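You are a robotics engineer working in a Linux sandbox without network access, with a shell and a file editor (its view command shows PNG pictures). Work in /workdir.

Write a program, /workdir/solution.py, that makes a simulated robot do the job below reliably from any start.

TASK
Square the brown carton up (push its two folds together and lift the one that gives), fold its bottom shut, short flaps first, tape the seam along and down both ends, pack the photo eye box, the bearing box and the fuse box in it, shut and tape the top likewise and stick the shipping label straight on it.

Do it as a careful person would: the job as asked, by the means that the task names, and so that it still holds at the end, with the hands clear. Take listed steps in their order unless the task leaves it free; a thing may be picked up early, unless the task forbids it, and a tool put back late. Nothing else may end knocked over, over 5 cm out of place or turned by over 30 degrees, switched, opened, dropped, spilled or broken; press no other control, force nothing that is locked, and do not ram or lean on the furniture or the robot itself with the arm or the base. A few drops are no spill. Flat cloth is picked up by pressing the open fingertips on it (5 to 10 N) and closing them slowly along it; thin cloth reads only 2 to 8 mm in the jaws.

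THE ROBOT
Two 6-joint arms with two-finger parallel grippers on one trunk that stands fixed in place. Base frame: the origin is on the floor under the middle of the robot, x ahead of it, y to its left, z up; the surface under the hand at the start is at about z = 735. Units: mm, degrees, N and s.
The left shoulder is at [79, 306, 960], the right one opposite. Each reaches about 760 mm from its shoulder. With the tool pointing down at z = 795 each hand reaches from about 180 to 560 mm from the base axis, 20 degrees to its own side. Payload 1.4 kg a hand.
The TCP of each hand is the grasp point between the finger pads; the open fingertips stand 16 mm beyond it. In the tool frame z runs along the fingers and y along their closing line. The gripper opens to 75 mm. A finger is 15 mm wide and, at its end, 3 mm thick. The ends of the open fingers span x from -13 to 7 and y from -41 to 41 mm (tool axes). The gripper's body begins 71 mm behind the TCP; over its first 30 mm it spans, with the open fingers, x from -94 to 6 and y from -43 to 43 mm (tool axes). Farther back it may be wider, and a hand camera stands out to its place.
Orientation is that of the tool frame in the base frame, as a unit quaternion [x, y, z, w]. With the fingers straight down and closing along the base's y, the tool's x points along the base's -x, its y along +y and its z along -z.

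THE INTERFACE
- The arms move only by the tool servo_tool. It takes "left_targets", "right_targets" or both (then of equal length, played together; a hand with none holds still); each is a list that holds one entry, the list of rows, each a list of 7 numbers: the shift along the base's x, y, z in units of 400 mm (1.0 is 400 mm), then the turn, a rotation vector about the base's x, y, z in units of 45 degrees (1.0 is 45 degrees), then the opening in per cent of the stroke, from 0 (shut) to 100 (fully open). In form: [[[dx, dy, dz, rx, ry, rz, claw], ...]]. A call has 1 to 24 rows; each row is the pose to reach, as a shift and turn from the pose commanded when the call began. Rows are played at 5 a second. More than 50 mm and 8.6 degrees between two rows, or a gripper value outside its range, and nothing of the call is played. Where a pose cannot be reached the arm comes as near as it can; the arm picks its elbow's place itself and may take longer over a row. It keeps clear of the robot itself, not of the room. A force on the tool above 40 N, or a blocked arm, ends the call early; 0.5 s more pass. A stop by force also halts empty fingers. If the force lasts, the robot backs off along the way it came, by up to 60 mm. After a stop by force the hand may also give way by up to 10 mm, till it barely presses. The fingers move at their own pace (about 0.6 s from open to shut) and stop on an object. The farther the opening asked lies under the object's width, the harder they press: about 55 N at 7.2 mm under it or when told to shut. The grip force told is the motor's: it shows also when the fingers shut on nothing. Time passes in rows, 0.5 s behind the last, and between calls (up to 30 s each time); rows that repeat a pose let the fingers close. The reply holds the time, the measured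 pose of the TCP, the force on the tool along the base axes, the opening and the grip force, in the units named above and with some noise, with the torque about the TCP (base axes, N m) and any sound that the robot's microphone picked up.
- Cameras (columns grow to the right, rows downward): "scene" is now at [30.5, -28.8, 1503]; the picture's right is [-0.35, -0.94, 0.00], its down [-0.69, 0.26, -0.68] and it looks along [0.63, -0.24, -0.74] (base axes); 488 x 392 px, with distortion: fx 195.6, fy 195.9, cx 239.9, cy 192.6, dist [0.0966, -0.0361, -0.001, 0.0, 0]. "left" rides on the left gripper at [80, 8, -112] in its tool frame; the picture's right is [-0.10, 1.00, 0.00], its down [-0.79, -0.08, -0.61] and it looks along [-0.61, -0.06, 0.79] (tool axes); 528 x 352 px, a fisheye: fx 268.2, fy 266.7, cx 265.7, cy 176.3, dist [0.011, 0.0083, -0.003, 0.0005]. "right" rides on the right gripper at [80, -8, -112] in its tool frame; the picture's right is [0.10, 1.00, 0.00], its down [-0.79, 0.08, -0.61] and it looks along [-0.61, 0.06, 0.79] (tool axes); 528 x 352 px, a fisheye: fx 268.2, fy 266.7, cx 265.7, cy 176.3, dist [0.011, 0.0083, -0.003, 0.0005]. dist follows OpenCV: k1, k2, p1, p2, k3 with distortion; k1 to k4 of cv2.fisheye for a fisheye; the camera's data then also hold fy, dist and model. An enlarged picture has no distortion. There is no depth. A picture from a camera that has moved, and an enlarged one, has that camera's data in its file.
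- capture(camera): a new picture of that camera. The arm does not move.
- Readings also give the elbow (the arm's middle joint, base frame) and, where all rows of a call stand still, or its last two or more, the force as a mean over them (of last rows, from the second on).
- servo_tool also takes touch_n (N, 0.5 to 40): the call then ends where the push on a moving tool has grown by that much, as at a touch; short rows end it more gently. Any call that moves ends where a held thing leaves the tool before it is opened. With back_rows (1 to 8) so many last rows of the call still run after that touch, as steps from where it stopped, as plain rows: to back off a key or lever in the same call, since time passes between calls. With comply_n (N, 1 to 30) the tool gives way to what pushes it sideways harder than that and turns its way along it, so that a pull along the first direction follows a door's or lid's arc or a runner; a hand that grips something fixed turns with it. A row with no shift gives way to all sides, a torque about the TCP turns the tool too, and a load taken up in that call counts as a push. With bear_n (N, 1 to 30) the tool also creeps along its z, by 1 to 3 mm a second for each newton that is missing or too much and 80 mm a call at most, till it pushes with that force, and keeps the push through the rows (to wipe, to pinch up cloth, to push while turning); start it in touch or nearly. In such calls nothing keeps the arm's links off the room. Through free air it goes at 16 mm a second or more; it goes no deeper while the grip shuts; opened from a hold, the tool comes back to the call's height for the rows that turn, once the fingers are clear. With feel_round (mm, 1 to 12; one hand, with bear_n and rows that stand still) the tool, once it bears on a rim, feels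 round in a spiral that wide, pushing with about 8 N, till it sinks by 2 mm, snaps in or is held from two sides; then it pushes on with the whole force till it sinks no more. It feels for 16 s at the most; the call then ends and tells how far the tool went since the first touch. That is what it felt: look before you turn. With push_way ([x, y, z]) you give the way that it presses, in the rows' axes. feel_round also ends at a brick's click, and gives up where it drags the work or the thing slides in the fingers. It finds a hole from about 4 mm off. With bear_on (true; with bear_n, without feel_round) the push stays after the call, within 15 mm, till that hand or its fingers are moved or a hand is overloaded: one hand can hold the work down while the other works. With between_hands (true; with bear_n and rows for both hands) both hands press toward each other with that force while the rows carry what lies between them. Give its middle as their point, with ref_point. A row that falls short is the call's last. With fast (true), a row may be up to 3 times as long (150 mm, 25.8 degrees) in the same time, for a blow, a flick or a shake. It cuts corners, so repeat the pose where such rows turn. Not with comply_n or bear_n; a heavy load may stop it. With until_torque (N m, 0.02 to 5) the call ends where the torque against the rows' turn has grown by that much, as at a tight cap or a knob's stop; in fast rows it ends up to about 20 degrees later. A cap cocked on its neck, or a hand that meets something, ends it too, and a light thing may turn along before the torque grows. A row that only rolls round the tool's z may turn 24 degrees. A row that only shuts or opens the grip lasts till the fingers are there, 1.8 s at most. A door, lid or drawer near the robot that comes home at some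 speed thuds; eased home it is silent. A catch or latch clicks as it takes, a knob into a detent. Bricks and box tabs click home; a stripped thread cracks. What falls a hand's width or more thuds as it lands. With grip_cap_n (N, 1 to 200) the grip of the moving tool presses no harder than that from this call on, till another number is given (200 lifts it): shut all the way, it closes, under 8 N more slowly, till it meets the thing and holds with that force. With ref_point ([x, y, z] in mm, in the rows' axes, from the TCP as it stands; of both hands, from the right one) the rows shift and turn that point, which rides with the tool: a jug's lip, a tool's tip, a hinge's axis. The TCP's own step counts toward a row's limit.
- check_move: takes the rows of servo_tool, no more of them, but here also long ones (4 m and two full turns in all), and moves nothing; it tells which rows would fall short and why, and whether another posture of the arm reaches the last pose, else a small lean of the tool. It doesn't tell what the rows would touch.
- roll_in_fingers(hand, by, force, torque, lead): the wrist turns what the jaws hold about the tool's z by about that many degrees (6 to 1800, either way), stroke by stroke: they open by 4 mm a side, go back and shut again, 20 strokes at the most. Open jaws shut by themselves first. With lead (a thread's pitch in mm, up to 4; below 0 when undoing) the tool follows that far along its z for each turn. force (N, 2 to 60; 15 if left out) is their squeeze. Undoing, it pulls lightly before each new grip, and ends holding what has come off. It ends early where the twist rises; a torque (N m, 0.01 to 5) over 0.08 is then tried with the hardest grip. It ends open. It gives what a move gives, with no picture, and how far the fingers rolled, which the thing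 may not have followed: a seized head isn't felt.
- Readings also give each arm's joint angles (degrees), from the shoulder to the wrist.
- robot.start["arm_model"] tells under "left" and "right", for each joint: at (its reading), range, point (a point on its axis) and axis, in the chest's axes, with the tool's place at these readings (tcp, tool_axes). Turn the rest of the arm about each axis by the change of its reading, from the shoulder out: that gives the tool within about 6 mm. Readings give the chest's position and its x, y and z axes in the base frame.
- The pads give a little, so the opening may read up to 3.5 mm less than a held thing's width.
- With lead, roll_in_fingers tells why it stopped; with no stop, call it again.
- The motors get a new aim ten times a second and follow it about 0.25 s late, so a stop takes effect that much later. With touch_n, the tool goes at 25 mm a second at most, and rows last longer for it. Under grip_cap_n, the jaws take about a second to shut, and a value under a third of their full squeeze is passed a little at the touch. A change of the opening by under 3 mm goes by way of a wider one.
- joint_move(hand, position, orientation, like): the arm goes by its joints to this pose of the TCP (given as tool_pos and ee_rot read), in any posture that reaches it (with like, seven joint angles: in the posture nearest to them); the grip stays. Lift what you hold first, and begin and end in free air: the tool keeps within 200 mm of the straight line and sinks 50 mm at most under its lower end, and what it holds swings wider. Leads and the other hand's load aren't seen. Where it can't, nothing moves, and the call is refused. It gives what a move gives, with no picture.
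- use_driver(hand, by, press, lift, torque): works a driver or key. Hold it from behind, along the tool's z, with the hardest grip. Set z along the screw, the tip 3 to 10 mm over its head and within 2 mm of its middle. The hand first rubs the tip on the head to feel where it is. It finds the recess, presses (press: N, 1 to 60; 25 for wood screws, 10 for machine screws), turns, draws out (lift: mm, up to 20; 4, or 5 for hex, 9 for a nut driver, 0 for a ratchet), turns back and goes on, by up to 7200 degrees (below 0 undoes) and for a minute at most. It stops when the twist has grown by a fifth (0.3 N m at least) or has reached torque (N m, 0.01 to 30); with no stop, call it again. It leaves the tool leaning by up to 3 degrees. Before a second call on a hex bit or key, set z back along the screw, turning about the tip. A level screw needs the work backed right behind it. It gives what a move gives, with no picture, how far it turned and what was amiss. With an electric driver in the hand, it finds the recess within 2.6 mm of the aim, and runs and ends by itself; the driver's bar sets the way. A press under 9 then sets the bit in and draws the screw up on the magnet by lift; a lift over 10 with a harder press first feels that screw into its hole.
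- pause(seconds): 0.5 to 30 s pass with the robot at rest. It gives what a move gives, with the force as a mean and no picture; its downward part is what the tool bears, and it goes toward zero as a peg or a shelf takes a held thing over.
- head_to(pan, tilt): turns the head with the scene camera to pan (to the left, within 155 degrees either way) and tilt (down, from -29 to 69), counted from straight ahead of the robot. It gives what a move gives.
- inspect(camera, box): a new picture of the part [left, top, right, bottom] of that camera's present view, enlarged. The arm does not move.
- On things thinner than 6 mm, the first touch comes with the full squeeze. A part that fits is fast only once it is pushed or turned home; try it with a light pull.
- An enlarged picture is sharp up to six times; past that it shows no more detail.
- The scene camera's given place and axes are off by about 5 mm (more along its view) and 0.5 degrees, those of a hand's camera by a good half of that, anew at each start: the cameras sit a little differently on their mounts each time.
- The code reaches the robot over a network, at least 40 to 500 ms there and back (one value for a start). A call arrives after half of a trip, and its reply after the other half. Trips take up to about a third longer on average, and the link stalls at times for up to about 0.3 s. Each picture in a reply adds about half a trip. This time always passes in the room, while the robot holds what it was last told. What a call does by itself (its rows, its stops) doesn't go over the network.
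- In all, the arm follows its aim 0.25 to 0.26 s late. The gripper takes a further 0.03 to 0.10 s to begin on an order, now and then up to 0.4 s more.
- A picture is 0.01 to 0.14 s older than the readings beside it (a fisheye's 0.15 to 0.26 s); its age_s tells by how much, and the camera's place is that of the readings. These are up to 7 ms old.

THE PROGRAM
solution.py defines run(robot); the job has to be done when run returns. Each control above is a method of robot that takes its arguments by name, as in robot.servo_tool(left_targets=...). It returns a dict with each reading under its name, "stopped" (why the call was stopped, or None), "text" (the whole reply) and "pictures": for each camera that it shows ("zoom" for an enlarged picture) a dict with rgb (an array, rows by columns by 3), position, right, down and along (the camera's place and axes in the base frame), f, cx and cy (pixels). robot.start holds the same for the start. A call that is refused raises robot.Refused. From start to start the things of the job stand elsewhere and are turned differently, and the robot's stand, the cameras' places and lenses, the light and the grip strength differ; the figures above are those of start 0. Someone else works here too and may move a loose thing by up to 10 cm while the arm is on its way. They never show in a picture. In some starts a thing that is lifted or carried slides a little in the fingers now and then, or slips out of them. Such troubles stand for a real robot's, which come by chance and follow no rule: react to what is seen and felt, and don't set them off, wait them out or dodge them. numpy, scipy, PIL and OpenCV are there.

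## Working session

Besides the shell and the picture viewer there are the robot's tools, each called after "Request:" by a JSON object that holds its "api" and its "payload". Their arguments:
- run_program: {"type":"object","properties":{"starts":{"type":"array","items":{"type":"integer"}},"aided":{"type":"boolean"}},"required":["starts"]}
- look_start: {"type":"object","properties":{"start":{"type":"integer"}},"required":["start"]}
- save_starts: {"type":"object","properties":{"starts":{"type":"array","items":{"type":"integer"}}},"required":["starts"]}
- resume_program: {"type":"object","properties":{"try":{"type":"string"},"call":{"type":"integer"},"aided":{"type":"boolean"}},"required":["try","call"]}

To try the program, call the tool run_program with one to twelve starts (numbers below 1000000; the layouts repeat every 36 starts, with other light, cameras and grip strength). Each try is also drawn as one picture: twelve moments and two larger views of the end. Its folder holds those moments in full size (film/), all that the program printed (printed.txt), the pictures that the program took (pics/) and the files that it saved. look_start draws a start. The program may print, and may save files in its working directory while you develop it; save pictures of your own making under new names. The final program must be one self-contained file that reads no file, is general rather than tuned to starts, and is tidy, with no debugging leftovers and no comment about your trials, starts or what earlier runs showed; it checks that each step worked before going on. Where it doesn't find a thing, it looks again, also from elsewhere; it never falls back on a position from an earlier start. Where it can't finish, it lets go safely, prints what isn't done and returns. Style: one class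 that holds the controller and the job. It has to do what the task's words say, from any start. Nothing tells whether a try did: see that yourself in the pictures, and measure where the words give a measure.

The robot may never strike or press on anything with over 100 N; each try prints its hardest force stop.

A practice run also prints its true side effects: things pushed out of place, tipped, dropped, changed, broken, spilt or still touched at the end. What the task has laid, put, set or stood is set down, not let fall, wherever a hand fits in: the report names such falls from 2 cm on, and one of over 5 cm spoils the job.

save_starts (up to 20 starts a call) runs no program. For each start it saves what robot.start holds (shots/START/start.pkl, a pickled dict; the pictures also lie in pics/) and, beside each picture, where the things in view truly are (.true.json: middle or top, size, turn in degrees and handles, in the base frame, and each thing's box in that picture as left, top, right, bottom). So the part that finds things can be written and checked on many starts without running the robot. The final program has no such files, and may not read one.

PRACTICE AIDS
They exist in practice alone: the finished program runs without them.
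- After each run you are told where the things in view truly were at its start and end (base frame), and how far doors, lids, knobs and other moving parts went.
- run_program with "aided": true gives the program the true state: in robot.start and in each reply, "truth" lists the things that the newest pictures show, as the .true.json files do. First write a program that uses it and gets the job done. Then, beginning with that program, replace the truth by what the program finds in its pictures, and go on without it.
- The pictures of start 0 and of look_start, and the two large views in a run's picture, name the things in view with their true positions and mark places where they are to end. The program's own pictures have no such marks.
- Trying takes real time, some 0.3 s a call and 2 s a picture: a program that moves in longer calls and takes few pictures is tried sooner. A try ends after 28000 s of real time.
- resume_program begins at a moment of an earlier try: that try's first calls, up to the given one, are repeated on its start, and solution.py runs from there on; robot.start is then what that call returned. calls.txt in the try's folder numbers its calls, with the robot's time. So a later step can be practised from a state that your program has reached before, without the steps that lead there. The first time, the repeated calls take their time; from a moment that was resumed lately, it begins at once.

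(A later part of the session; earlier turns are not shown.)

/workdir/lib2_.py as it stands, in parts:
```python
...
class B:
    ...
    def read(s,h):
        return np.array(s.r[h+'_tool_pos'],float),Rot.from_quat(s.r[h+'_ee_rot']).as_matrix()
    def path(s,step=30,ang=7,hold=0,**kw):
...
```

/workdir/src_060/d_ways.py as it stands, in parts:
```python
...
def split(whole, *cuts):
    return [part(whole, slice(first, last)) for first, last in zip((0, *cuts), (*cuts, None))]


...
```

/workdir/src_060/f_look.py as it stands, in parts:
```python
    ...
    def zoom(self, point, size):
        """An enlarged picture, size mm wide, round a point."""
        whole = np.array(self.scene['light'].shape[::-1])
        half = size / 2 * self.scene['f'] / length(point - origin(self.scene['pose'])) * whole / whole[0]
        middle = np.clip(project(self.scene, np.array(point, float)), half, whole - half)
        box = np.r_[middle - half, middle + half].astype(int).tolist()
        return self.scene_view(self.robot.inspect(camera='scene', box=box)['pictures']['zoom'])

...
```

```bash
cd /workdir && cat src/e_arms.py; cat harness.py
```

```text
# ---------------------------------------------------------------- the job

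PARKED = {'left': np.array([75., -10, 100, 75, 0, 0]), 'right': np.array([-85., -10, 100, 75, 0, 0])}
READY = {'left': np.array([35., 0, 100, 60, 0, 0]), 'right': np.array([-42., 0, 100, 60, 0, 0])}
LOOKING = {'left': np.array([-5., 0, 100, 60, 0, 0]), 'right': np.array([-18., 0, 100, 60, 0, 0])}
OTHER = {'left': 'right', 'right': 'left'}
GENTLE, FIRM = 25., 200.                             # caps on the grip force
WALL_HOLD, FLAP_HOLD = 17., 7.                       # how long card is held bent to take its set
YAWS = {'carton': range(0, 360, 6), 'tape gun': range(0, 360, 6), 'label': range(-60, 61, 6),
        'leaflet': range(-40, 41, 4)}
OVERHANG = 50.                                       # by how much the carton may stand out over the table's near edge
HANDY = np.array([380., 150])                        # where a box is easily reached and out of the way
NOWHERE = np.array([[-5000., 0, 0]])                 # a place where the carton would hinder nothing
CLOSE_UP = {'carton': 580, 'tape gun': 460, 'leaflet': 600}


def tool_poses(hand, commands):
    return arm_frames(hand, commands[..., :6])[6] @ shift(z=-TIP)


def held_back(hand, commands, row, far):
    """A hand's commands after it has fallen so far short in this row; it makes up for that as it moves on."""
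    step = length(np.subtract(*origin(tool_poses(hand, commands[row - 1:row + 1]))))
    lack = (commands[row - 1] - commands[row]) * np.r_[[far / max(step, far, 1)] * 6, 0]
    moved_on = np.r_[0, np.cumsum(abs(np.diff(commands[row:, :6], axis=0)).max(1))]
    return np.vstack([commands[:row], commands[row:] + np.outer(np.clip(1 - moved_on / 25, 0, 1), lack)])


class Packer:
    """Steers the arms, keeps track of the things on the table and does the job."""

    def __init__(self, robot):
        self.robot, self.reading, self.heard = robot, robot.start, ''
        self.troubles = RuntimeError, ValueError, LookupError, robot.Refused         # what makes a step fail
        self.command = {hand: np.r_[self.read_joints(hand), 75] for hand in SIDE}    # joints and opening
        self.errors = {hand: np.zeros(15) for hand in SIDE}     # of the joints, the arm's place and its camera
        self.mounts = {hand: inverse(self.read_pose(hand)) @ view_of(robot.start['pictures'][hand])['pose']
                       for hand in SIDE}
        self.sightings, self.touches = ({hand: [] for hand in SIDE} for _ in range(2))
        self.loads, self.returns, self.homes, self.cap = dict.fromkeys(SIDE, EMPTY), {}, {}, FIRM
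        self.adrift = set()                         # hands whose aim is not known
        self.boxes, self.gun_home, self.seated = dict(BOXES), None, None
        self.scene, self.sight, self.scene_error, self.near, self.left = None, None, np.eye(4), 150., 600.
        self.places, self.shape, self.corner, self.middle = {}, lying_shape(FLAT), FLAT, UPSIDE_DOWN
        self.random, self.doubt = np.random.default_rng(0), 0.

    # ------------------------------------------------------------ moving

    def read_pose(self, hand):
        pose = shift(*self.reading[hand + '_tool_pos'])
        pose[:3, :3] = Rotation.from_quat(self.reading[hand + '_ee_rot']).as_matrix()
        return pose @ shift(z=TIP)

    def read_joints(self, hand):
        return solve_arm(hand, self.read_pose(hand))[0]

    def bent_joints(self, hand):
        """The readings with what the present push bends beyond them."""
        joints = self.read_joints(hand)
        return joints - (self.command[hand][:6] - joints) * STIFFNESS * FLEX

    def tip(self, hand):
        return true_pose(hand, self.bent_joints(hand), self.errors[hand])

    def opening(self, hand):
        return self.reading[hand + '_gripper_width']

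    def posture(self, hand, poses):
        """The true joints for these poses, the frames of the arm, and the margin of its reach."""
        stand = shift(*self.errors[hand][6:9])
        joints, room = solve_arm(hand, inverse(stand) @ poses)
        return joints, [stand @ frame for frame in arm_frames(hand, joints)], room

    def orders(self, hand, joints, frames, forces, load):
        """The joints to command so that the soft arm stands at these, bears its load and exerts these forces.

        Also gives the lag that this would take; beyond MOST_LAG the forces are cut down.
        """
        axes, sweeps = levers(frames)
        moments = (np.cross(direct(frames[6], load.point), forces)
                   + np.cross(direct(frames[6], load.centre), load.weight * Z))
        torques = (sweeps * (forces + load.weight * Z)[..., None, :] + axes * moments[..., None, :]).sum(-1) / 1000
        give = torques * (1 / STIFFNESS + FLEX)
        lag = length((np.radians(give)[..., None] * sweeps).sum(-2))
        give = give * (MOST_LAG / np.maximum(lag, MOST_LAG))[..., None]
        return joints - self.errors[hand][:6] - sag(frames) + give, lag

    def route_of(self, hand, whole):
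        """The commands for a way."""
        joints = self.orders(hand, *self.posture(hand, whole.poses)[:2], whole.forces, self.loads[hand])[0]
        return np.column_stack([np.clip(joints, JOINT_LOW + .5, JOINT_HIGH - .5), whole.widths])

    def harmless(self, stop):
        """Whether a stop came of empty fingers leaving the card, or of friction in an arm that is in its place."""
        if 'left the tool' in stop:
            return not any(load.weight for load in self.loads.values())
        lags = [length(origin(arm_frames(hand, self.command[hand][:6])[6] - self.read_pose(hand)))
                for hand in SIDE if f'{hand} hand' in stop]
        return max(lags, default=np.inf) < 15

    def rows_of(self, routes, step, hold):
        """For each hand, its present command and then its route, cut into rows of up to step mm that keep pace."""
        count, cuts = max(map(len, routes.values())) + hold, 1
        routes = {hand: np.vstack([self.command[hand], route, *[route[-1]] * (count - len(route))])
                  for hand, route in routes.items()}
        for hand, route in routes.items():
            poses = tool_poses(hand, route)
            steps = np.array([six_of(pose) for pose in inverse(poses[:-1]) @ poses[1:]])
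            swings = abs(np.diff(route[:, :6], axis=0)).max(1)
            shares = length(steps[:, :3]) / step, length(steps[:, 3:]) / 7, swings / 7
            cuts = np.maximum(cuts, np.ceil(np.max(shares, 0)).astype(int))
        return {hand: np.vstack([route[0], *(np.linspace([*a[:6], b[6]], b, n + 1)[1:]
                                             for a, b, n in zip(route, route[1:], cuts))])
                for hand, route in routes.items()}

    def play(self, rows):
        """Plays the first of the rows. Gives how many were done, why they stopped, and how far hands fell short."""
        targets = {}
        for hand, commands in rows.items():
            start, *poses = tool_poses(hand, commands[:25])
            steps = [[*(origin(pose) - origin(start)) / 400, *six_of(pose @ inverse(start))[3:] / 45, width / .75]
                     for pose, width in zip(poses, commands[1:, 6])]
            targets[hand + '_targets'] = [np.array(steps).tolist()]
        self.reading = self.robot.servo_tool(**targets, grip_cap_n=self.cap)
        self.heard += str(self.reading.get('heard', ''))
        stop = self.reading['stopped'] or ''
        shorts = re.findall(r'(left|right) hand out of reach\D*(\d+).*?short by ([\d.]+)', self.reading['text'])
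        done = min(map(int, [len(steps), *re.findall(r'row (\d+)', stop), *(row for _, row, _ in shorts)]))
        return max(done, 1), stop, {hand: float(far) for hand, _, far in shorts}

    def drive(self, routes, step=36, hold=0, patience=2):
        """Takes the arms through lists of commands together. Where one falls a little short, it goes on from there."""
        rows, slack = self.rows_of(routes, step, hold), 40
        while min(map(len, rows.values())) > 1:
            done, stop, shorts = self.play(rows)
            for hand, far in shorts.items():
                rows[hand] = held_back(hand, rows[hand], done, far)
                self.adrift.add(hand)
                slack -= far
            rows = {hand: commands[done:] for hand, commands in rows.items()}
            self.command.update({hand: commands[0] for hand, commands in rows.items()})
            if stop:
                patience -= 'left the tool' not in stop
                fatal = patience < 0 or not self.harmless(stop)
                rest = {hand: rows.get(hand, self.command[hand][None]) for hand in SIDE}
                self.command = {hand: np.r_[self.read_joints(hand), self.command[hand][6]] for hand in SIDE}
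                self.adrift.update(SIDE)
                self.anchor(SIDE)
                if fatal:
                    raise RuntimeError(stop)
                return self.drive(rest, step, 0, patience)
            if slack < 0:
                self.anchor(SIDE)
                raise RuntimeError('a pose was out of reach')

    def anchor(self, hands):
        """After a stop or a shortfall the robot has changed its aim; this gives it a known one where the arms stand."""
        for hand in sorted(self.adrift & set(hands)):
            joints = self.read_joints(hand)
            tool = tool_poses(hand, joints)
            with suppress(self.robot.Refused):
                self.reading = self.robot.joint_move(hand=hand, position=origin(tool).tolist(),
                                                     orientation=Rotation.from_matrix(tool[:3, :3]).as_quat().tolist())
                self.command[hand] = np.r_[joints, self.command[hand][6]]
                self.adrift.remove(hand)

    def follow(self, ways, step=14, hold=1):
        self.drive({hand: self.route_of(hand, whole) for hand, whole in ways.items()}, step, hold)

    def phase(self, plans, k, step=14, hold=1):
        """Follows one phase of the hands' plans."""
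        self.follow({hand: phases[k] for hand, phases in plans.items()}, step, hold)

    def miss(self, hand, whole):
        """How far the hand, or the point that its load presses with, is from the end of a way."""
        point = self.loads[hand].point[None]
        return (carry(self.tip(hand), point) - carry(whole.poses[-1], point))[0]

    def trim(self, hand, whole, axes, within, most):
        """The joints stick: shifts a way, by up to most, till it ends right along these axes. Gives that shift."""
        offset = 0 * Z
        for gain in (.9, .8, .7, .6, .5, .4):
            self.follow({hand: moved(shift(*offset), whole)}, 6)
            miss = self.miss(hand, whole) * axes
            if length(miss) < within:
                break
            offset = np.clip(offset - gain * miss, -most, most)
        return shift(*offset)

    def arm_blocks(self, hand, joints):
        """Blocks round an arm whose joints truly stand so."""
        frames = arm_frames(hand, joints)
        parts = [carry(frames[6], corners) for corners in HAND_BLOCKS]
        parts += [carry(frames[1], UPPER_ARM_BLOCK), carry(frames[2], FOREARM_BLOCK)]
        return [corners + self.errors[hand][6:9] for corners in parts]

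    def table(self):
        return block((self.near, 1200), (-1200, 900), (TABLE - 60, TABLE))

    def shape_of(self, name):
        return box_shape(self.boxes[name]) if name in BOXES else SHAPES.get(name, self.shape)

    def blocks(self, names):
        return [carry(on_table(*self.places[name]), corners) for name in names if name in self.places
                for corners in HULLS.get(name) or [bounds(self.shape_of(name))]]

    @staticmethod
    def arm_balls(frames, widths, balls):
        """The middles and radii of balls round the hand, and of more round the wrist, the forearm and the upper arm."""
        arm = frames[4], frames[3], frames[2] @ shift(130, 0, ELBOW_RISE), frames[2], frames[1] @ shift(z=170)
        middles = hand_balls(frames[6], widths, balls), carry(frames[4], WRIST_MOTOR), np.stack([*map(origin, arm)], -2)
        return np.concatenate(middles, -2), np.r_[balls[:, 3], 27, 27, 40, 42, 40, 55, 50]

    @staticmethod
    def body_margin(frames, middles, radii):
        """How far the balls of a hand and its wrist stay from its own upper arm and from the trunk."""
        middles, radii = middles[..., :-3, :], radii[:-3]
        gaps = [gap(carry(inverse(frames[1]), middles), UPPER_ARM_BLOCK), *(gap(middles, corners) for corners in TRUNK)]
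        return (np.min(gaps, 0) - radii).min(-1)

    def travel(self, goals):
        """Takes hands to these commands round all that is in the way."""
        routes = {}
        self.anchor(goals)
        for hand, goal in goals.items():
            start, other = self.command[hand], OTHER[hand]
            balls = np.vstack([BALLS, self.loads[hand].balls])
            others = [self.command[other], *routes.get(other, [])[::-4]]
            blocks = [self.table(), *self.blocks(self.places),
                      *(b for q in others for b in self.arm_blocks(other, q[:6] + self.errors[other][:6]))]

            def joints(bends, count):
                t = np.linspace(0, 1, count + 1)[:, None]
                bends = bends[..., None, :]
                straight = start[:6] + t * (goal - start)[:6]
                bowed = straight + sin(180 * t) * bends[..., :6] + sin(360 * t) * bends[..., 6:]
                return np.clip(bowed, JOINT_LOW + .5, JOINT_HIGH - .5)

            def cost(bends):
                path = joints(bends, 18)
                frames = [shift(*self.errors[hand][6:9]) @ frame
                          for frame in arm_frames(hand, path + self.errors[hand][:6])]
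                middles, radii = self.arm_balls(frames, np.full(path.shape[:-1], max(start[6], goal[6])), balls)
                margin = np.min([self.body_margin(frames, middles, radii),
                                 *((gap(middles, corners) - radii).min(-1) for corners in blocks)], 0)
                singular = dread(path[..., 2] - 26, 7) + dread(84 - abs(path[..., 4]), 5)
                return (dread(margin, 12) + singular).mean(-1) * 4 + length(np.diff(path, axis=-2)).sum(-1) / 25
            bends = search(cost, np.zeros(12), np.repeat((22, 8), 6), 40, 5)[0]
            count = 1 + int(abs(np.diff(joints(bends, 18), axis=0)).max(1).sum() / 5)
            routes[hand] = np.column_stack([joints(bends, count)[1:], np.full(count, goal[6])])
        self.drive(routes)

    def approach(self, plans, step=22):
        """Brings hands to the beginning of their plans, and through the first phase."""
        self.travel({hand: self.route_of(hand, part(phases[0], [0]))[0] for hand, phases in plans.items()})
        self.phase(plans, 0, step)

    def stand_back(self, postures=READY, hands=SIDE):
        goals = {hand: np.r_[postures[hand], self.command[hand][6]] for hand in hands}
        goals = {hand: goal for hand, goal in goals.items() if abs(goal - self.command[hand]).max() > 3}
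        if goals:
            self.travel(goals)

    # ------------------------------------------------------------ planning

    def hindrance(self, middles, radii, boxes):
        """The cost of balls coming near the things beside the carton; boxes is the most that a box can cost."""
        total = 0
        for name in set(self.places) - {'carton'}:
            margin = np.min([(gap(middles, corners) - radii).min((-1, -2)) for corners in self.blocks([name])], 0)
            total = total + np.minimum(dread(margin - 1.5 * self.doubt, 7), boxes if name in BOXES else np.inf)
        return total

    @contextmanager
    def reaching_for(self, name):
        """While the way to a thing is planned, it is not in the way itself, but the carton is. Gives its place."""
        place, self.places['still carton'] = self.places.pop(name), self.places['carton']
        try:
            yield place
        finally:
            self.places[name] = place
            del self.places['still carton']

    def rate(self, hand, action, starts, goals=None, load=EMPTY, boxes=np.inf, blocks=()):
        """The cost of each option of an action, for each of these places or of these moves of its frame."""
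        ways = Way(*map(np.stack, zip(*(chain(phases) for _, phases in action))))
        if np.ndim(goals) + np.ndim(starts) > 2:
            ways = part(ways, (slice(None), [*range(0, len(ways.widths[0]) - 1, 2), -1]))
        stands = between(starts, starts if goals is None else goals, ways.shares[0])[..., None, :, :, :]
        poses = stands @ ways.poses
        room = solve_arm(hand, shift(*-self.errors[hand][6:9]) @ poses)[1].min(-1)
        costs = np.array([cost for cost, _ in action]) + dread(room, 2.5)
        hopeful = costs < np.minimum(costs.min(-1, keepdims=True) + 25, 60)
        joints, frames, room = self.posture(hand, poses[hopeful])
        orders, lag = self.orders(hand, joints, frames, direct(stands, ways.forces)[hopeful], load)
        room = np.minimum(orders - JOINT_LOW, JOINT_HIGH - orders).min((-1, -2))
        widths = np.broadcast_to(ways.widths, poses.shape[:-2])[hopeful]
        middles, radii = self.arm_balls(frames, widths, np.vstack([FINGER_BALLS, load.balls, HAND_BALLS]))
        own = slice(len(FINGER_BALLS) + len(load.balls), None)
        extra = dread(room, 2) / 2 + np.maximum(lag.max(-1) - MOST_LAG, 0) / 6 + self.hindrance(middles, radii, boxes)
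        extra += dread((gap(middles[..., own, :], self.table()) - radii[own]).min((-1, -2)), 3)
        extra += dread(self.body_margin(frames, middles, radii).min(-1), 8)
        if len(blocks):
            extra += dread(np.min([(gap(middles, corners) - radii).min((-1, -2)) for corners in blocks], 0), 14)
        costs[hopeful] += extra
        costs[~hopeful] += 60
        return costs

    def effort(self, works, starts, goals=None, boxes=np.inf):
        """The cost of works, each a hand, an action and perhaps a load, when they are done in the best way."""
        return sum(self.rate(hand, action, starts, goals, *load, boxes=boxes).min(-1) for hand, action, *load in works)

    def choose(self, costs):
        """The index of the least cost; after a failure, others that are nearly as low get their chance."""
        return np.argmin(costs + self.doubt * self.random.random(len(costs)))

    def plan(self, hand, action, start=None, goal=None, load=EMPTY, blocks=()):
        """The phases of an action's best option, in the base frame; at the carton if no place is given."""
        start = self.places['carton'] if start is None else start
        costs = self.rate(hand, action, start, goal, load, blocks=blocks)
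        if costs.min() > 75:
            raise RuntimeError(f'the {hand} hand has no way there')
        return [moved(between(start, start if goal is None else goal, whole.shares), whole)
                for whole in action[self.choose(costs)][1]]

    def crowding(self, hull, start, goals, boxes=np.inf):
        """The cost of the carton's going to these places: for the way, what is near it and the table's edges."""
        balls, radius = floor_balls(hull)
        corners = carry(on_table(*goals.T), hull)
        edge = np.minimum(corners[..., 0].min(-1) - max(self.near - OVERHANG, TRUNK_FRONT),
                          self.left - corners[..., 1].max(-1))
        moves = labour(goals - start)
        near = self.hindrance(carry(between(start, goals, (.25, .5, .75, 1)), balls), radius, boxes)
        return near + dread(edge, 8) + moves + 3 * (moves > 0)



# ======== development harness
import pickle, time, traceback
np.set_printoptions(precision=1, suppress=True, linewidth=200)
class Counting:
    def __init__(s, robot, n): s.robot = robot; s.n = n; s.start = robot.start; s.Refused = robot.Refused; s.truth = {}; s.now = []; s.t = 0
    def __getattr__(s, k):
        f = getattr(s.robot, k)
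        def g(**a):
            s.n += 1
            try: r = f(**a)
            except s.Refused as e: LOG(f'REFUSED {k} {e}'); raise
            s.t = r.get('time_s', s.t)
            js = lambda: ' '.join(str([round(v) for v in r.get(h + '_joint angles', [])]) for h in SIDE)
            if r.get('stopped'): LOG(f'STOP {k} {r["stopped"][:90]} {js()}')
            if r.get('heard'): LOG(f'heard {r["heard"]}')
            if 'out of reach' in r.get('text', ''): LOG('REACH ' + r['text'][r['text'].index('out of reach') - 11:][:260].replace('\n', ' ') + js())
            if k in ('inspect', 'capture'): s.now = r.get('truth') or []; s.truth.update({t['name']: t for t in s.now})
            return r
        return g
def LOG(t):
    with open('log.txt', 'a') as f: f.write(f'{C.n:4d} {C.t:4.0f} {time.process_time():4.0f} {t}\n')
def traced(name, after=None, before=None):
    f = getattr(Packer, name)
    def g(s, *a, **k):
        if before: LOG(f'{name} {before(s, *a, **k)}')
        r = f(s, *a, **k)
        if after:
            t = after(s, r, *a, **k)
            if t: LOG(f'{name}: {t}')
        return r
    setattr(Packer, name, g)
def angles():
    o = [''.join(w[0] for w in t['name'].split()[2:]).replace('bw', 'Bw') + f"={t['now']:.0f}" for t in C.now if 'now' in t]
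    o += [f"{t['name'][:7]}{[round(v) for v in t['centre']]}y{t['yaw']:.0f}t{t['tilt']}" for t in C.now if t['name'] in ('brown carton', 'shipping label', *BOXES)]
    return ' '.join(sorted(o))
TRUE = {'carton': 'brown carton', 'label': 'shipping label', 'tape gun': 'red tape gun', 'leaflet': 'carton leaflet'}
def versus(s, n):
    t = C.truth.get(TRUE.get(n, n)); return f"{n} {s.places.get(n)} true {t and (t['centre'], t['yaw'], t['tilt'])}"
traced('survey', lambda s, r: f'edges {s.near} {s.left}\n' + '\n'.join('      ' + versus(s, n) for n in s.places))
traced('fit_arm', lambda s, r, h: f'{h} {len(s.sightings[h])} {s.errors[h]}')
traced('measure', lambda s, r, *a: f"{r} {s.places['carton']} {angles()}")
_match = Packer.match
def match(*a):
    r = _match(*a); LOG(f'match_carton {r[0]} {r[1]:.2f}'); return r
Packer.match = staticmethod(match)
for _n in ('tape_cover', 'label_on_top', 'seen_inside'): traced(_n, lambda s, r, *a: f'{r}')
traced('push_box', lambda s, r, n: f'{n} {s.places[n]}')
traced('measure_corner', lambda s, r: f"{s.corner:.1f} {s.places['carton']} {angles()}")
traced('refind', lambda s, r, n: versus(s, n) + ' ON SIDE' * (s.boxes.get(n) != BOXES.get(n)))
traced('confirm', lambda s, r, h, n: f'{2 * six_of(inverse(on_table(*s.places[n])) @ r @ on_table(*s.places[n]))[[0, 1, 5]]}')
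traced('follow', lambda s, r, ways, *a, **k: ' | '.join(f"{h[0]} {origin(w.poses[-1]).round()} e{(origin(s.tip(h)) - origin(w.poses[-1])).round()} F{w.forces[-1].round()} w{s.opening(h):.0f}" for h, w in ways.items()))
for _n in ('slide', 'haul'): traced(_n, before=lambda s, g, *a: f"{s.places['carton']} -> {g}")
traced('drag', before=lambda s, h, n, p, w, g: f"{h} {n} {s.places[n]} -> {g}")
traced('squeeze', before=lambda s, m, g, *a, **k: f"half {m[1]:.0f} {s.places['carton']} -> {g}")
traced('shift_box', lambda s, r, n, d: f'{n} {s.places[n]}')
def rolled(s, r, tape, hold):
    F = inverse(on_table(*s.places['carton'])); p = s.loads['right'].point; now = carry(F @ s.tip('right'), p[None])[0]; aim_ = carry(F @ tape.poses[-1], p[None])[0]
    extra = ''
    if abs(aim_[0]) > 120 and aim_[2] < s.middle + HALF_HEIGHTS[0] and len(tape.poses) > 3:
        s.zoom((*s.places['carton'][:2], 880), 560)
        extra = angles() + ' GUN ' + str([(t['centre'], t['yaw'], t['tilt']) for t in C.now if t['name'] == 'red tape gun']) + ' FL ' + str([t['centre'] for t in C.now if 'long' in t['name'] and 'centre' in t])
    return f"roller {aim_.round()} e{(now - aim_).round()} turn {six_of(F @ s.tip('right') @ inverse(tape.poses[-1]) @ inverse(F))[3:].round()} {extra}"
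traced('roll', rolled)
traced('trim', lambda s, r, h, w, *a: f'{origin(r)} left {s.miss(h, w)}')
_choose = Packer.choose_gun_grip
def choose(s):
    r = _choose(s); s.grip_ = r[0]; LOG(f'gun grip {origin(r[0])} tilt {bearing(-r[0][2, 2], r[0][0, 2]):.0f} cost {r[2]:.1f}'); return r
Packer.choose_gun_grip = choose
traced('gun_seat', lambda s, r: f"{r[1]} {six_of(inverse(s.returns['right'][2]) @ r[0])}")
_set_down = Packer.set_down
def set_down(s, hand, name, phases, place=None):
    follow, n = s.follow, [0]
    def spy(ways, *a, **k):
        follow(ways, *a, **k)
        if a == (10, 2) and (origin(s.tip(hand)) - origin(phases[0].poses[-1]))[2] >= 11 and not n[0]:
            n[0] = 1; s.zoom(origin(s.tip(hand)) + 60 * Z, 450); s.hand_view(hand)
            LOG(f'HIGH {name} q {s.read_joints(hand)} lag {s.command[hand][:6] - s.read_joints(hand)} local {six_of(inverse(on_table(*s.places["carton"])) @ s.tip(hand) @ inverse(DOWN))} {angles()}')
    s.follow = spy
    try: return _set_down(s, hand, name, phases, place)
    finally: del s.follow
Packer.set_down = set_down
traced('break_open', lambda s, r, p: f"{r} span {length(origin(s.tip('left')) - origin(s.tip('right'))):.1f}")
traced('let_go', before=lambda s: traceback.format_exc(limit=-1).strip().split('\n')[-1])
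_plan = Packer.plan
def plan(s, hand, action, start=None, goal=None, load=EMPTY, blocks=()):
    c = s.rate(hand, action, s.places['carton'] if start is None else start, goal, load, blocks=blocks)
    if c.min() > 8: LOG(f'plan {hand} cost {c.min():.1f} option {c.argmin()}')
    return _plan(s, hand, action, start, goal, load, blocks)
Packer.plan = plan
def run(robot):
    global C
    C = Counting(robot, RESUME[1] if RESUME else 0); first = 0
    if RESUME:
        job = Packer.__new__(Packer); first, state = pickle.load(open(f'/workdir/runs/{RESUME[0]}/state_{RESUME[1]}.pkl', 'rb')); job.__dict__.update({'gun_home': None, 'seated': None, **state}, robot=C, troubles=(RuntimeError, ValueError, LookupError, C.Refused), loads=dict.fromkeys(SIDE, EMPTY), returns={}, adrift=set()); job.boxes = {n: Box(*state.get('boxes', BOXES)[n]) for n in BOXES}; first -= 10 <= first < 15 and RESUME[0] < '043'
    else: job = Packer(C)
    todo = job.steps()
    def wrapped(k, name, step):
        def g():
            state = {a: v for a, v in job.__dict__.items() if a not in ('robot', 'steps', 'loads', 'returns', 'seated', 'troubles')}
            state['sight'] = None; state['boxes'] = {n: tuple(b) for n, b in job.boxes.items()}
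            if state['scene']: state['scene'] = {a: v for a, v in state['scene'].items() if a not in ('rgb', 'chroma', 'tints')}
            state['reading'] = {a: v for a, v in state['reading'].items() if a != 'pictures'}
            pickle.dump((k, state), open(f'state_{C.n}.pkl', 'wb')); LOG(f'==== {k} {name}'); step()
        return g
    job.steps = lambda: [(n, wrapped(k, n, f)) for k, (n, f) in enumerate(todo)][first:UPTO]
    try: job.run()
    except Exception: LOG(traceback.format_exc()); print(traceback.format_exc()[-600:])
    try:
        job.zoom((*job.places['carton'][:2], 800), 450); C.capture(camera='scene')
        LOG('final ' + angles() + str([(t['centre'], t['yaw']) for t in C.now if t['name'] in ('red tape gun', 'label feeder')]))
        if C.now: job.stand_back(PARKED); C.head_to(pan=150., tilt=0.)
    except Exception: pass
    LOG('end')
```

```bash
cd /workdir && cat fin4.py; python fin4.py "[('060_start3017',363,505)]"; ls runs/060_start3017/pics | sort -n | sed -n 1,400p | grep png | tr '\n' ' ' | cut -c1-1500; sed -n 1,60p src/d_ways.py | head -5; grep -n "def labour" -A8 src/*.py; grep -n "def dragging" -A28 src/d_ways.py; grep -n "def shoving" -A16 src/d_ways.py; grep -n "def search" -A22 src/*.py; grep -n "def dread" -A5 src/*.py
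```

```text
from dev import *
def show(r, a, b):
    out = []
    for l in open(f'runs/{r}/calls.txt'):
        x = l.split()
        if a <= int(x[0]) <= b and x[3] in ('inspect', 'capture'):
            im = cv2.resize(cv2.imread(pic_at(r, int(x[0]))), (300, 230)); cv2.putText(im, f'{r[-4:]} {x[0]}', (5, 20), 0, .6, (0, 0, 255), 2); out.append(im)
    return out
def calls(r, a, b):
    rows = [l.split() for l in open(f'runs/{r}/calls.txt')]; t = [float(x[1]) for x in rows]; d = np.diff([0] + t)
    print(r, ' '.join(f"{x[0]}{x[3][0].upper() if x[3] != 'servo_tool' else ''}:{e:.0f}" for x, e in zip(rows, d) if a <= int(x[0]) <= b))
ims = []
for r, a, b in eval(sys.argv[1]):
    ims += show(r, a, b); calls(r, a, b)
tile(ims, 5)
060_start3017 363:1 364I:0 365I:0 366:3 367I:0 368:8 369:3 370:2 371:3 372:3 373:1 374:1 375:4 376I:0 377:8 378:4 379:2 380:3 381:4 382:3 383:6 384:3 385I:0 386:8 387:5 388:2 389:3 390:4 391:4 392:6 393:3 394I:0 395:9 396:4 397:2 398:3 399:4 400:3 401:5 402:3 403I:0 404:8 405:4 406:2 407:3 408:4 409:3 410:6 411:3 412I:0 413:7 414:4 415:2 416:3 417:4 418:3 419:6 420:3 421I:0 422:7 423:4 424:2 425:3 426:4 427:4 428:6 429:3 430I:0 431:7 432:4 433:2 434:3 435:4 436:3 437:6 438:3 439I:0 440:7 441:4 442:2 443:3 444:4 445:3 446:6 447:3 448I:0 449:7 450:4 451:2 452:3 453:4 454:3 455:5 456:4 457I:0 458:6 459:1 460:2 461:5 462:1 463P:9 464:5 465:3 466:2 467:4 468:1 469P:1 470C:0 471:2 472:1 473:1 474:2 475C:0 476:3 477:3 478:2 479:5 480:1 481:4 482:1 483P:1 484C:0 485:1 486:1 487:1 488:1 489:4 490:2 491:2 492:3 493I:0 494:3 495I:0 496:7 497:2 498:2 499:3 500:4 501:3 502:6 503:2 504I:0 505:7
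000_left.png 000_right.png 000_scene.png 004_scene.png 005_zoom.png 006_zoom.png 007_zoom.png 008_zoom.png 009_zoom.png 010_zoom.png 011_zoom.png 012_zoom.png 013_zoom.png 018_left.png 022_left.png 026_left.png 030_left.png 034_left.png 037_left.png 041_left.png 045_left.png 054_right.png 058_right.png 061_right.png 065_right.png 070_right.png 074_right.png 078_right.png 081_right.png 085_zoom.png 086_zoom.png 087_zoom.png 088_zoom.png 089_zoom.png 091_zoom.png 092_zoom.png 093_zoom.png 098_left.png 116_zoom.png 117_zoom.png 118_zoom.png 122_left.png 137_zoom.png 146_zoom.png 167_zoom.png 168_zoom.png 180_zoom.png 181_zoom.png 197_zoom.png 198_zoom.png 200_zoom.png 209_zoom.png 218_zoom.png 231_right.png 234_right.png 240_right.png 261_right.png 270_zoom.png 271_zoom.png 282_zoom.png 283_zoom.png 294_zoom.png 295_zoom.png 296_zoom.png 297_zoom.png 298_zoom.png 307_zoom.png 308_zoom.png 309_zoom.png 310_zoom.png 311_zoom.png 312_zoom.png 313_zoom.png 314_zoom.png 318_left.png 330_zoom.png 331_zoom.png 332_zoom.png 333_zoom.png 338_right.png 350_zoom.png 351_zoom.png 352_zoom.png 357_left.png 371_zoom.png 372_zoom.png 377_right.png 391_zoom.png 400_zoom.png 414_zoom.png 415_zoom.png 417_zoom.png 427_zoom.png 437_zoom.png 446_zoom.png 456_zoom.png 465_zoom.png 475_zoom.png 484_zoom.png 494_zoom.png 503_zoom.png 513_zoom.png 527_right.png 532_right.png 541_right.png 550_zoom.png 552_zoom.png 562_zoom.png 571_zoom.png 580_zoom.png 590_zoom.png 599_zoom.png 608_zoom.png 618_zoom.pn
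# ---------------------------------------------------------------- room for the arms
# What is in the way is a list of blocks, each given by its eight corners.

def pairs(*balls):
    return [(x, side * y, z, radius, side * opens) for x, y, z, radius, opens in balls for side in (1, -1)]
src/d_ways.py:75:def labour(moves):
src/d_ways.py-76-    """The cost of the carton's moves."""
src/d_ways.py-77-    return abs(moves) @ (1 / 70, 1 / 70, 1 / 25)
src/d_ways.py-78-
src/d_ways.py-79-
src/d_ways.py-80-def search(cost, start, spread, count=70, rounds=5):
src/d_ways.py-81-    """Random search round one start or several; cost takes a stack of values. Gives the best values and their cost."""
src/d_ways.py-82-    random = np.random.default_rng(0)
src/d_ways.py-83-    trials = np.atleast_2d(start).astype(float)
192:def dragging(middle, flaps=(0, 1), bend=0):
193-    """Pinches one of these standing long flaps and takes the carton along, or bends the flap outward."""
194-    rise, width, shares = columns((60, 30, 0), (0, 30, 0), (0, 0, 0), *((0, 0, k / 10) for k in range(1, 11)),
195-                                  (0, 30, 1), (60, 30, 1))
196-    outward = np.interp(shares, (0, .4, .8, 1), (0, 1, 1, .15))
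197-    hinge = shift(0, -CARTON_WIDTH / 2, middle + HALF_HEIGHTS[0]) @ turn(X, bend * outward)
198-    forces = np.outer(outward * (width == 0), -bend / 5 * Z)
199-    action = []
200-    leans = {15: 0, -15: 0, 0: 0, 30: 1, -30: 1, 42: 3, -42: 3}
201-    for cost, (flap, roll, lean, x) in styles(dict.fromkeys(flaps, 0), {0: 0, 180: 0}, leans, {0: 0, 55: 1, -55: 1}):
202-        poses = turn(Z, 180 * (1 - flap)) @ hinge @ shift(x, -BOARD / 2, 41 + rise) @ aim(roll, lean)
203-        action.append((cost, split(way(poses, width, forces, shares), 2, 3, 13, 14)))
204-    return action
205-
206-
207-# Points of the wall that leans out while the lying carton is bent beyond square.
208-SWEEP = carry(shift(-CARTON_LENGTH / 2) @ turn(Y, 43), block((-40, -75, -110), np.linspace(-120, 120, 5), [0]))
209-
210-
211-def squaring(hand, pusher, corner, height=8.5):
212-    """One hand stays at the lower fold; the other pushes the far fold up, over to its stop and lets it spring back.
213-
214-    The folded carton gives only if shut fingertips push at the very hinge, at about this height.
215-    Once it has risen, they open and take the fold between them.
216-    """
217-    folded = corner < 10
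218-    if folded:
219-        angle, push = columns(*[(FLAT, 0)] * 5, (FLAT, 4), (FLAT, 9), (FLAT, 14), (FLAT, 19), (3, 22), (6, 22),
220-                              (10, 22), (15, 21), (20, 19), (26, 15), (32, 10), (38, 6), (45, 4), (60, 3), (75, 3),
277:def shoving(quarters, middle):
278-    """The motion that only takes the standing carton along, by the walls that face the hands when it is turned so."""
279-    return turn(Z, 90 * quarters), (CARTON_WIDTH, CARTON_LENGTH)[quarters % 2] / 2 + BOARD, middle, middle, 0
280-
281-
282-def flap_point(half, hinge, angle, radius, off):
283-    """The y and z of a point outside the left flap, and the way into that flap."""
284-    inward = vectors(0, -cos(angle), -sin(angle))
285-    return (half - radius * sin(angle) + (BOARD + off) * cos(angle),
286-            hinge + radius * cos(angle) + (BOARD + off) * sin(angle), inward)
287-
288-
289-def creasing(hand, middle, rest=0):
290-    """One finger folds a short flap in, and the other pinches it against its wall, so that it stays level.
291-
292-    Before that the right hand backs the wall under its flap, for the left hand's turn.
293-    """
src/d_ways.py:80:def search(cost, start, spread, count=70, rounds=5):
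src/d_ways.py-81-    """Random search round one start or several; cost takes a stack of values. Gives the best values and their cost."""
src/d_ways.py-82-    random = np.random.default_rng(0)
src/d_ways.py-83-    trials = np.atleast_2d(start).astype(float)
src/d_ways.py-84-    best, costs = trials[:0], []
src/d_ways.py-85-    for k in range(rounds + 1):
src/d_ways.py-86-        best, costs = np.vstack([best, trials]), np.r_[costs, cost(trials)]
src/d_ways.py-87-        best, costs = best[np.argsort(costs)[:4]], np.sort(costs)[:4]
src/d_ways.py-88-        trials = (best[random.integers(len(best), size=count)]
src/d_ways.py-89-                  + random.normal(size=(count, len(spread))) * spread / 1.9 ** k)
src/d_ways.py-90-    return best[0], costs[0]
src/d_ways.py-91-
src/d_ways.py-92-
src/d_ways.py-93-# ---------------------------------------------------------------- ways of a hand
src/d_ways.py-94-# Each point of a way has a pose, an opening, the force to exert, and the share of the carton's move
src/d_ways.py-95-# that is done by then. An action is a list of options, each a cost and the ways of its phases.
src/d_ways.py-96-# Actions are given in the frame of the thing that they work on.
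src/d_ways.py-97-
src/d_ways.py-98-Way = namedtuple('Way', 'poses widths forces shares')
src/d_ways.py-99-MIRROR = np.diag([1., -1, 1, 1])
src/d_ways.py-100-ACROSS = turn(Z, 90)                                 # brings the hands to the carton's short walls
src/d_ways.py-101-
src/d_ways.py-102-
src/d_ways.py:69:def dread(margin, scale):
src/d_ways.py-70-    """The cost of a margin: 20 where none is left, and rising evenly from a little beyond that."""
src/d_ways.py-71-    short = -margin / scale
src/d_ways.py-72-    return 20 * np.exp(np.minimum(short, 1)) * np.maximum(short, 1)
src/d_ways.py-73-
src/d_ways.py-74-
```

View /workdir/v/m.png

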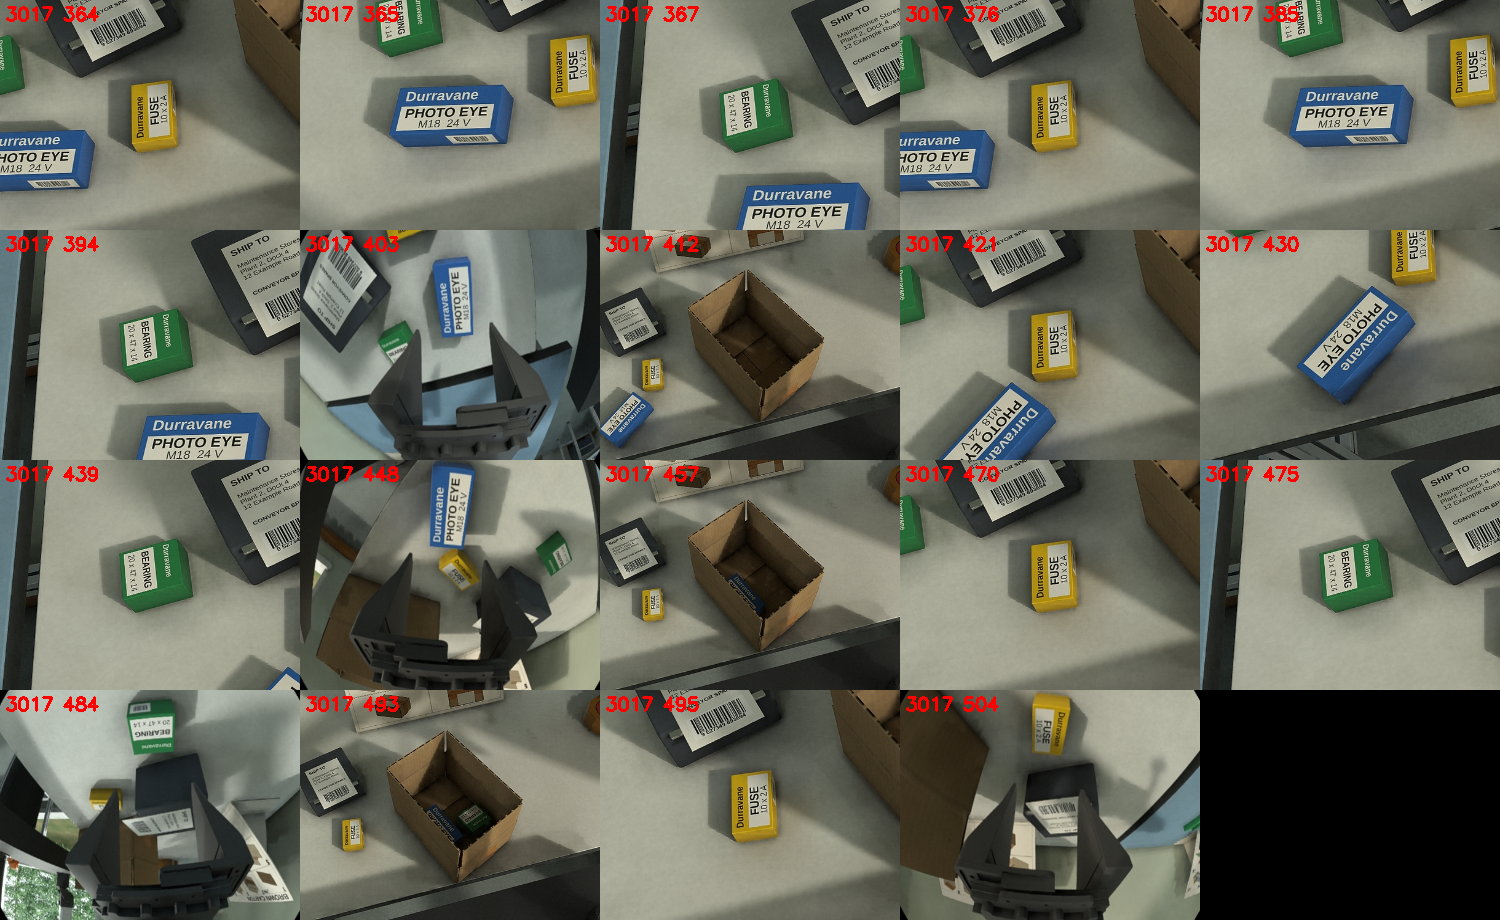

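```bash
cd /workdir && cat dev.py; ls runs | grep -E "05[5-7]" | tr '\n' ' '; for d in runs/056_start2* runs/057_start2* runs/054*; do echo "$d hauls $(grep -c ' haul ' $d/log.txt) slides $(grep -c ' slide ' $d/log.txt)"; done; nproc
```

```text
import glob,json,pickle,time,sys,os
os.environ.setdefault('OMP_NUM_THREADS','1'); os.environ.setdefault('OPENBLAS_NUM_THREADS','1')
_all=f'/tmp/all_{os.getpid()}.py'
open(_all,'w').write(''.join(open(f).read() for f in sorted(glob.glob('/workdir/src/*.py'))))
exec(compile(open(_all).read(),_all,'exec'))
np.set_printoptions(precision=1,suppress=True,linewidth=200)
def load(f):
    c=json.load(open(f[:-4]+'.json')); c['rgb']=cv2.imread(f)[...,::-1].copy(); return c
def draw(view,shape,im=None,col=(0,255,0),s=1):
    if im is None: im=cv2.resize(np.ascontiguousarray(view['rgb'][...,::-1]),None,fx=s,fy=s,interpolation=cv2.INTER_CUBIC)
    for c,V in shape:
        r=(project(view,outline(view,V,10)@V)+.5)*s-.5
        cv2.polylines(im,[np.round(r*16).astype(np.int32)],True,col,1,cv2.LINE_AA,4)
    return im
def tile(ims,cols,f='v/m.png'):
    h=max(i.shape[0] for i in ims);w=max(i.shape[1] for i in ims)
    ims=[np.pad(i,((0,h-i.shape[0]),(0,w-i.shape[1]),(0,0))) for i in ims]; ims+=[ims[0]*0]*(-len(ims)%cols)
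    cv2.imwrite(f,np.vstack([np.hstack(ims[i:i+cols]) for i in range(0,len(ims),cols)]))
def tp(t,dyaw=0): return np.array([*t['centre'][:2],t['yaw']+dyaw])
class _U(pickle.Unpickler):
    def find_class(s,m,n):
        return globals()[n] if n in globals() and not m.startswith('numpy') and m!='builtins' else super().find_class(m,n)
def job_at(run,call):
    k,st=_U(open(f'/workdir/runs/{run}/state_{call}.pkl','rb')).load()
    j=Packer.__new__(Packer); j.__dict__.update({'gun_home':None,**st},loads=dict.fromkeys(SIDE,EMPTY),returns={},homes={},adrift=set()); j.boxes={n:Box(*st.get('boxes',BOXES)[n]) for n in BOXES}; return j
def zoom_at(run,call):
    """the zoom picture of this inspect call"""
    calls=[int(l.split()[0]) for l in open(f'/workdir/runs/{run}/calls.txt') if 'inspect' in l]
    return sorted(glob.glob(f'/workdir/runs/{run}/pics/*zoom.png'))[calls.index(call)]
def zoom_after(run,call):
    return zoom_at(run,min(int(l.split()[0]) for l in open(f'/workdir/runs/{run}/calls.txt') if 'inspect' in l and int(l.split()[0])>call))
def pic_at(run,call):
    """the picture of this capture or inspect call"""
    calls=[int(l.split()[0]) for l in open(f'/workdir/runs/{run}/calls.txt') if 'inspect' in l or 'capture' in l]
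    fs=[f for f in sorted(glob.glob(f'/workdir/runs/{run}/pics/*.png')) if not os.path.basename(f).startswith('000')]
    return fs[calls.index(call)]
def caps(run,a,b,kind='capture'):
    return [int(l.split()[0]) for l in open(f'/workdir/runs/{run}/calls.txt') if kind in l and a<=int(l.split()[0])<=b]
055_start1000 055_start1001 055_start1002 055_start1003 055_start1004 055_start1005 055_start1006 055_start1007 055_start1008 055_start1009 055_start1010 055_start1011 056_start2020 056_start2021 056_start2022 056_start2023 056_start2024 056_start2025 056_start2026 056_start2027 056_start2028 056_start2029 056_start2030 056_start2031 057_start2032 057_start2033 057_start2034 057_start2035 057_start2036 057_start2037 057_start2038 057_start2039 057_start2040 057_start2041 057_start2042 057_start2043 runs/056_start2020 hauls 12 slides 1
runs/056_start2021 hauls 6 slides 1
runs/056_start2022 hauls 6 slides 1
runs/056_start2023 hauls 7 slides 1
runs/056_start2024 hauls 7 slides 1
runs/056_start2025 hauls 6 slides 1
runs/056_start2026 hauls 7 slides 1
runs/056_start2027 hauls 5 slides 1
runs/056_start2028 hauls 6 slides 1
runs/056_start2029 hauls 6 slides 1
runs/056_start2030 hauls 5 slides 1
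runs/056_start2031 hauls 6 slides 1
runs/057_start2032 hauls 5 slides 1
runs/057_start2033 hauls 4 slides 1
runs/057_start2034 hauls 6 slides 1
runs/057_start2035 hauls 6 slides 3
runs/057_start2036 hauls 6 slides 1
runs/057_start2037 hauls 6 slides 1
runs/057_start2038 hauls 6 slides 1
runs/057_start2039 hauls 8 slides 1
runs/057_start2040 hauls 4 slides 1
runs/057_start2041 hauls 5 slides 1
runs/057_start2042 hauls 7 slides 4
runs/057_start2043 hauls 8 slides 4
runs/054_start129 hauls 7 slides 2
runs/054_start144 hauls 5 slides 1
runs/054_start149 hauls 5 slides 1
runs/054_start153 hauls 5 slides 1
runs/054_start158 hauls 4 slides 1
runs/054_start163 hauls 5 slides 4
runs/054_start167 hauls 6 slides 1
runs/054_start26 hauls 6 slides 6
runs/054_start28 hauls 5 slides 1
runs/054_start29 hauls 5 slides 1
runs/054_start34 hauls 10 slides 1
runs/054_start80 hauls 8 slides 1
2
```

```bash
cd /workdir && python - <<'E'
s=open('dev.py').read()
s=s.replace("sorted(glob.glob(f'/workdir/runs/{run}/pics/*.png'))","sorted(glob.glob(f'/workdir/runs/{run}/pics/*.png'),key=lambda f:int(os.path.basename(f).split('_')[0]))")
s=s.replace("sorted(glob.glob(f'/workdir/runs/{run}/pics/*zoom.png'))","sorted(glob.glob(f'/workdir/runs/{run}/pics/*zoom.png'),key=lambda f:int(os.path.basename(f).split('_')[0]))")
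open('dev.py','w').write(s)
E
python fin4.py "[('060_start3017',363,505)]" >/dev/null; grep -n "====" runs/054_start29/log.txt; awk '/==== 1[01] /,/==== 12/' runs/054_start29/log.txt | grep -v follow | cut -c1-170 | head -60; grep -A8 survey runs/054_start29/log.txt | cut -c1-150
```

```text
1:   0    0    1 ==== 0 find the things
10:  12    6    2 ==== 1 locate the hands
18:  70  104    6 ==== 2 make room
26:  82  126    7 ==== 2 make room
57: 122  193    9 ==== 3 square the carton up
88: 149  304   26 ==== 4 stand it bottom up
100: 160  337   29 ==== 5 fold the short flaps of the bottom
113: 174  378   31 ==== 6 fold the long flaps and tape the seam of the bottom
150: 216  499   46 ==== 6 fold the long flaps and tape the seam of the bottom
215: 277  630   52 ==== 7 lay it on end
227: 288  665   55 ==== 8 set it upright
239: 299  697   57 ==== 9 pack the photo eye box
281: 345  771   69 ==== 9 pack the photo eye box
300: 374  822   70 ==== 10 pack the bearing box
320: 396  865   76 ==== 11 pack the fuse box
335: 415  912   77 ==== 12 fold the short flaps of the top
367: 444  994   82 ==== 13 fold the long flaps and tape the seam of the top
431: 505 1140   87 ==== 14 put the tape gun back
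432: 505 1140   87 ==== 15 lay the label on
460: 534 1224   93 ==== 16 press the label on
 374  822   70 ==== 10 pack the bearing box
 376  826   70 match_carton [ 378.7 -118.2   14.9   -2.7] 0.89
 376  826   70 measure: 0 [ 378.7 -118.2   14.9] bearing[456, 266, 750]y16t0 brown c[394, -187, 787]y-165t90 ftf=1 fuse bo[383, 87, 748]y-5t0 photo e[360, -87, 761]y13t0 
 377  826   70 refind: fuse box [391.3  83.  174.5] true ([383.0, 87.0, 748.0], -5.0, 0)
 378  826   70 refind: bearing box [463.8 263.3 -74. ] true ([456.0, 266.0, 750.0], 16.0, 0)
 379  826   76 match_carton [ 378.6 -118.2   14.9   -2.7] 0.85
 379  826   76 measure: 0 [ 378.6 -118.2   14.9] bearing[456, 266, 750]y16t0 brown c[394, -187, 787]y-165t90 ftf=1 fuse bo[383, 87, 748]y-5t0 photo e[360, -87, 761]y13t0 
 380  826   76 refind: fuse box [391.3  83.  174.5] true ([383.0, 87.0, 748.0], -5.0, 0)
 381  826   76 refind: bearing box [463.8 263.3 -74. ] true ([456.0, 266.0, 750.0], 16.0, 0)
 386  841   76 confirm: [ 0.6  2.3 -0.3]
 393  858   76 trim: [0. 0. 0.] left [1.6 1.6 3.6]
 396  865   76 ==== 11 pack the fuse box
 399  876   76 match_carton [ 377.6 -115.9   14.7   -2.6] 0.82
 399  876   76 measure: 0 [ 377.6 -115.9   14.7] bearing[349, -158, 757]y-76t7 brown c[393, -185, 787]y-165t90 ftf=1 fuse bo[383, 87, 748]y-5t0 photo e[358, -83, 761]y11t
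 400  876   76 refind: fuse box [391.3  83.1 174.5] true ([383.0, 87.0, 748.0], -5.0, 0)
 405  887   77 confirm: [-1.8  0.2  0.1]
 412  905   77 trim: [0. 0. 0.] left [2.1 0.6 0.6]
 415  912   77 ==== 12 fold the short flaps of the top
  12    6    2 survey: edges 242.0 352.0
      carton [ 485.2 -260.3 -106.9] true ([477.0, -256.0, 737.0], -107.0, 0)
      label [501.7 105.6  17.5] true ([493.0, 109.0, 810.0], -73.0, 0)
      leaflet [ 836. -186.    8.] true None
      tape gun [ 528.7 -613.2  -10.6] true None
      fuse box [391.4  83.1 174.7] true ([383.0, 87.0, 748.0], -5.0, 0)
      bearing box [312.7 -13.6 137.3] true ([305.0, -9.0, 750.0], 137.0, 0)
      photo eye box [447.8 -19.1 165. ] true ([439.0, -15.0, 754.0], -15.0, 0)
  12    6    2 ==== 1 locate the hands
```

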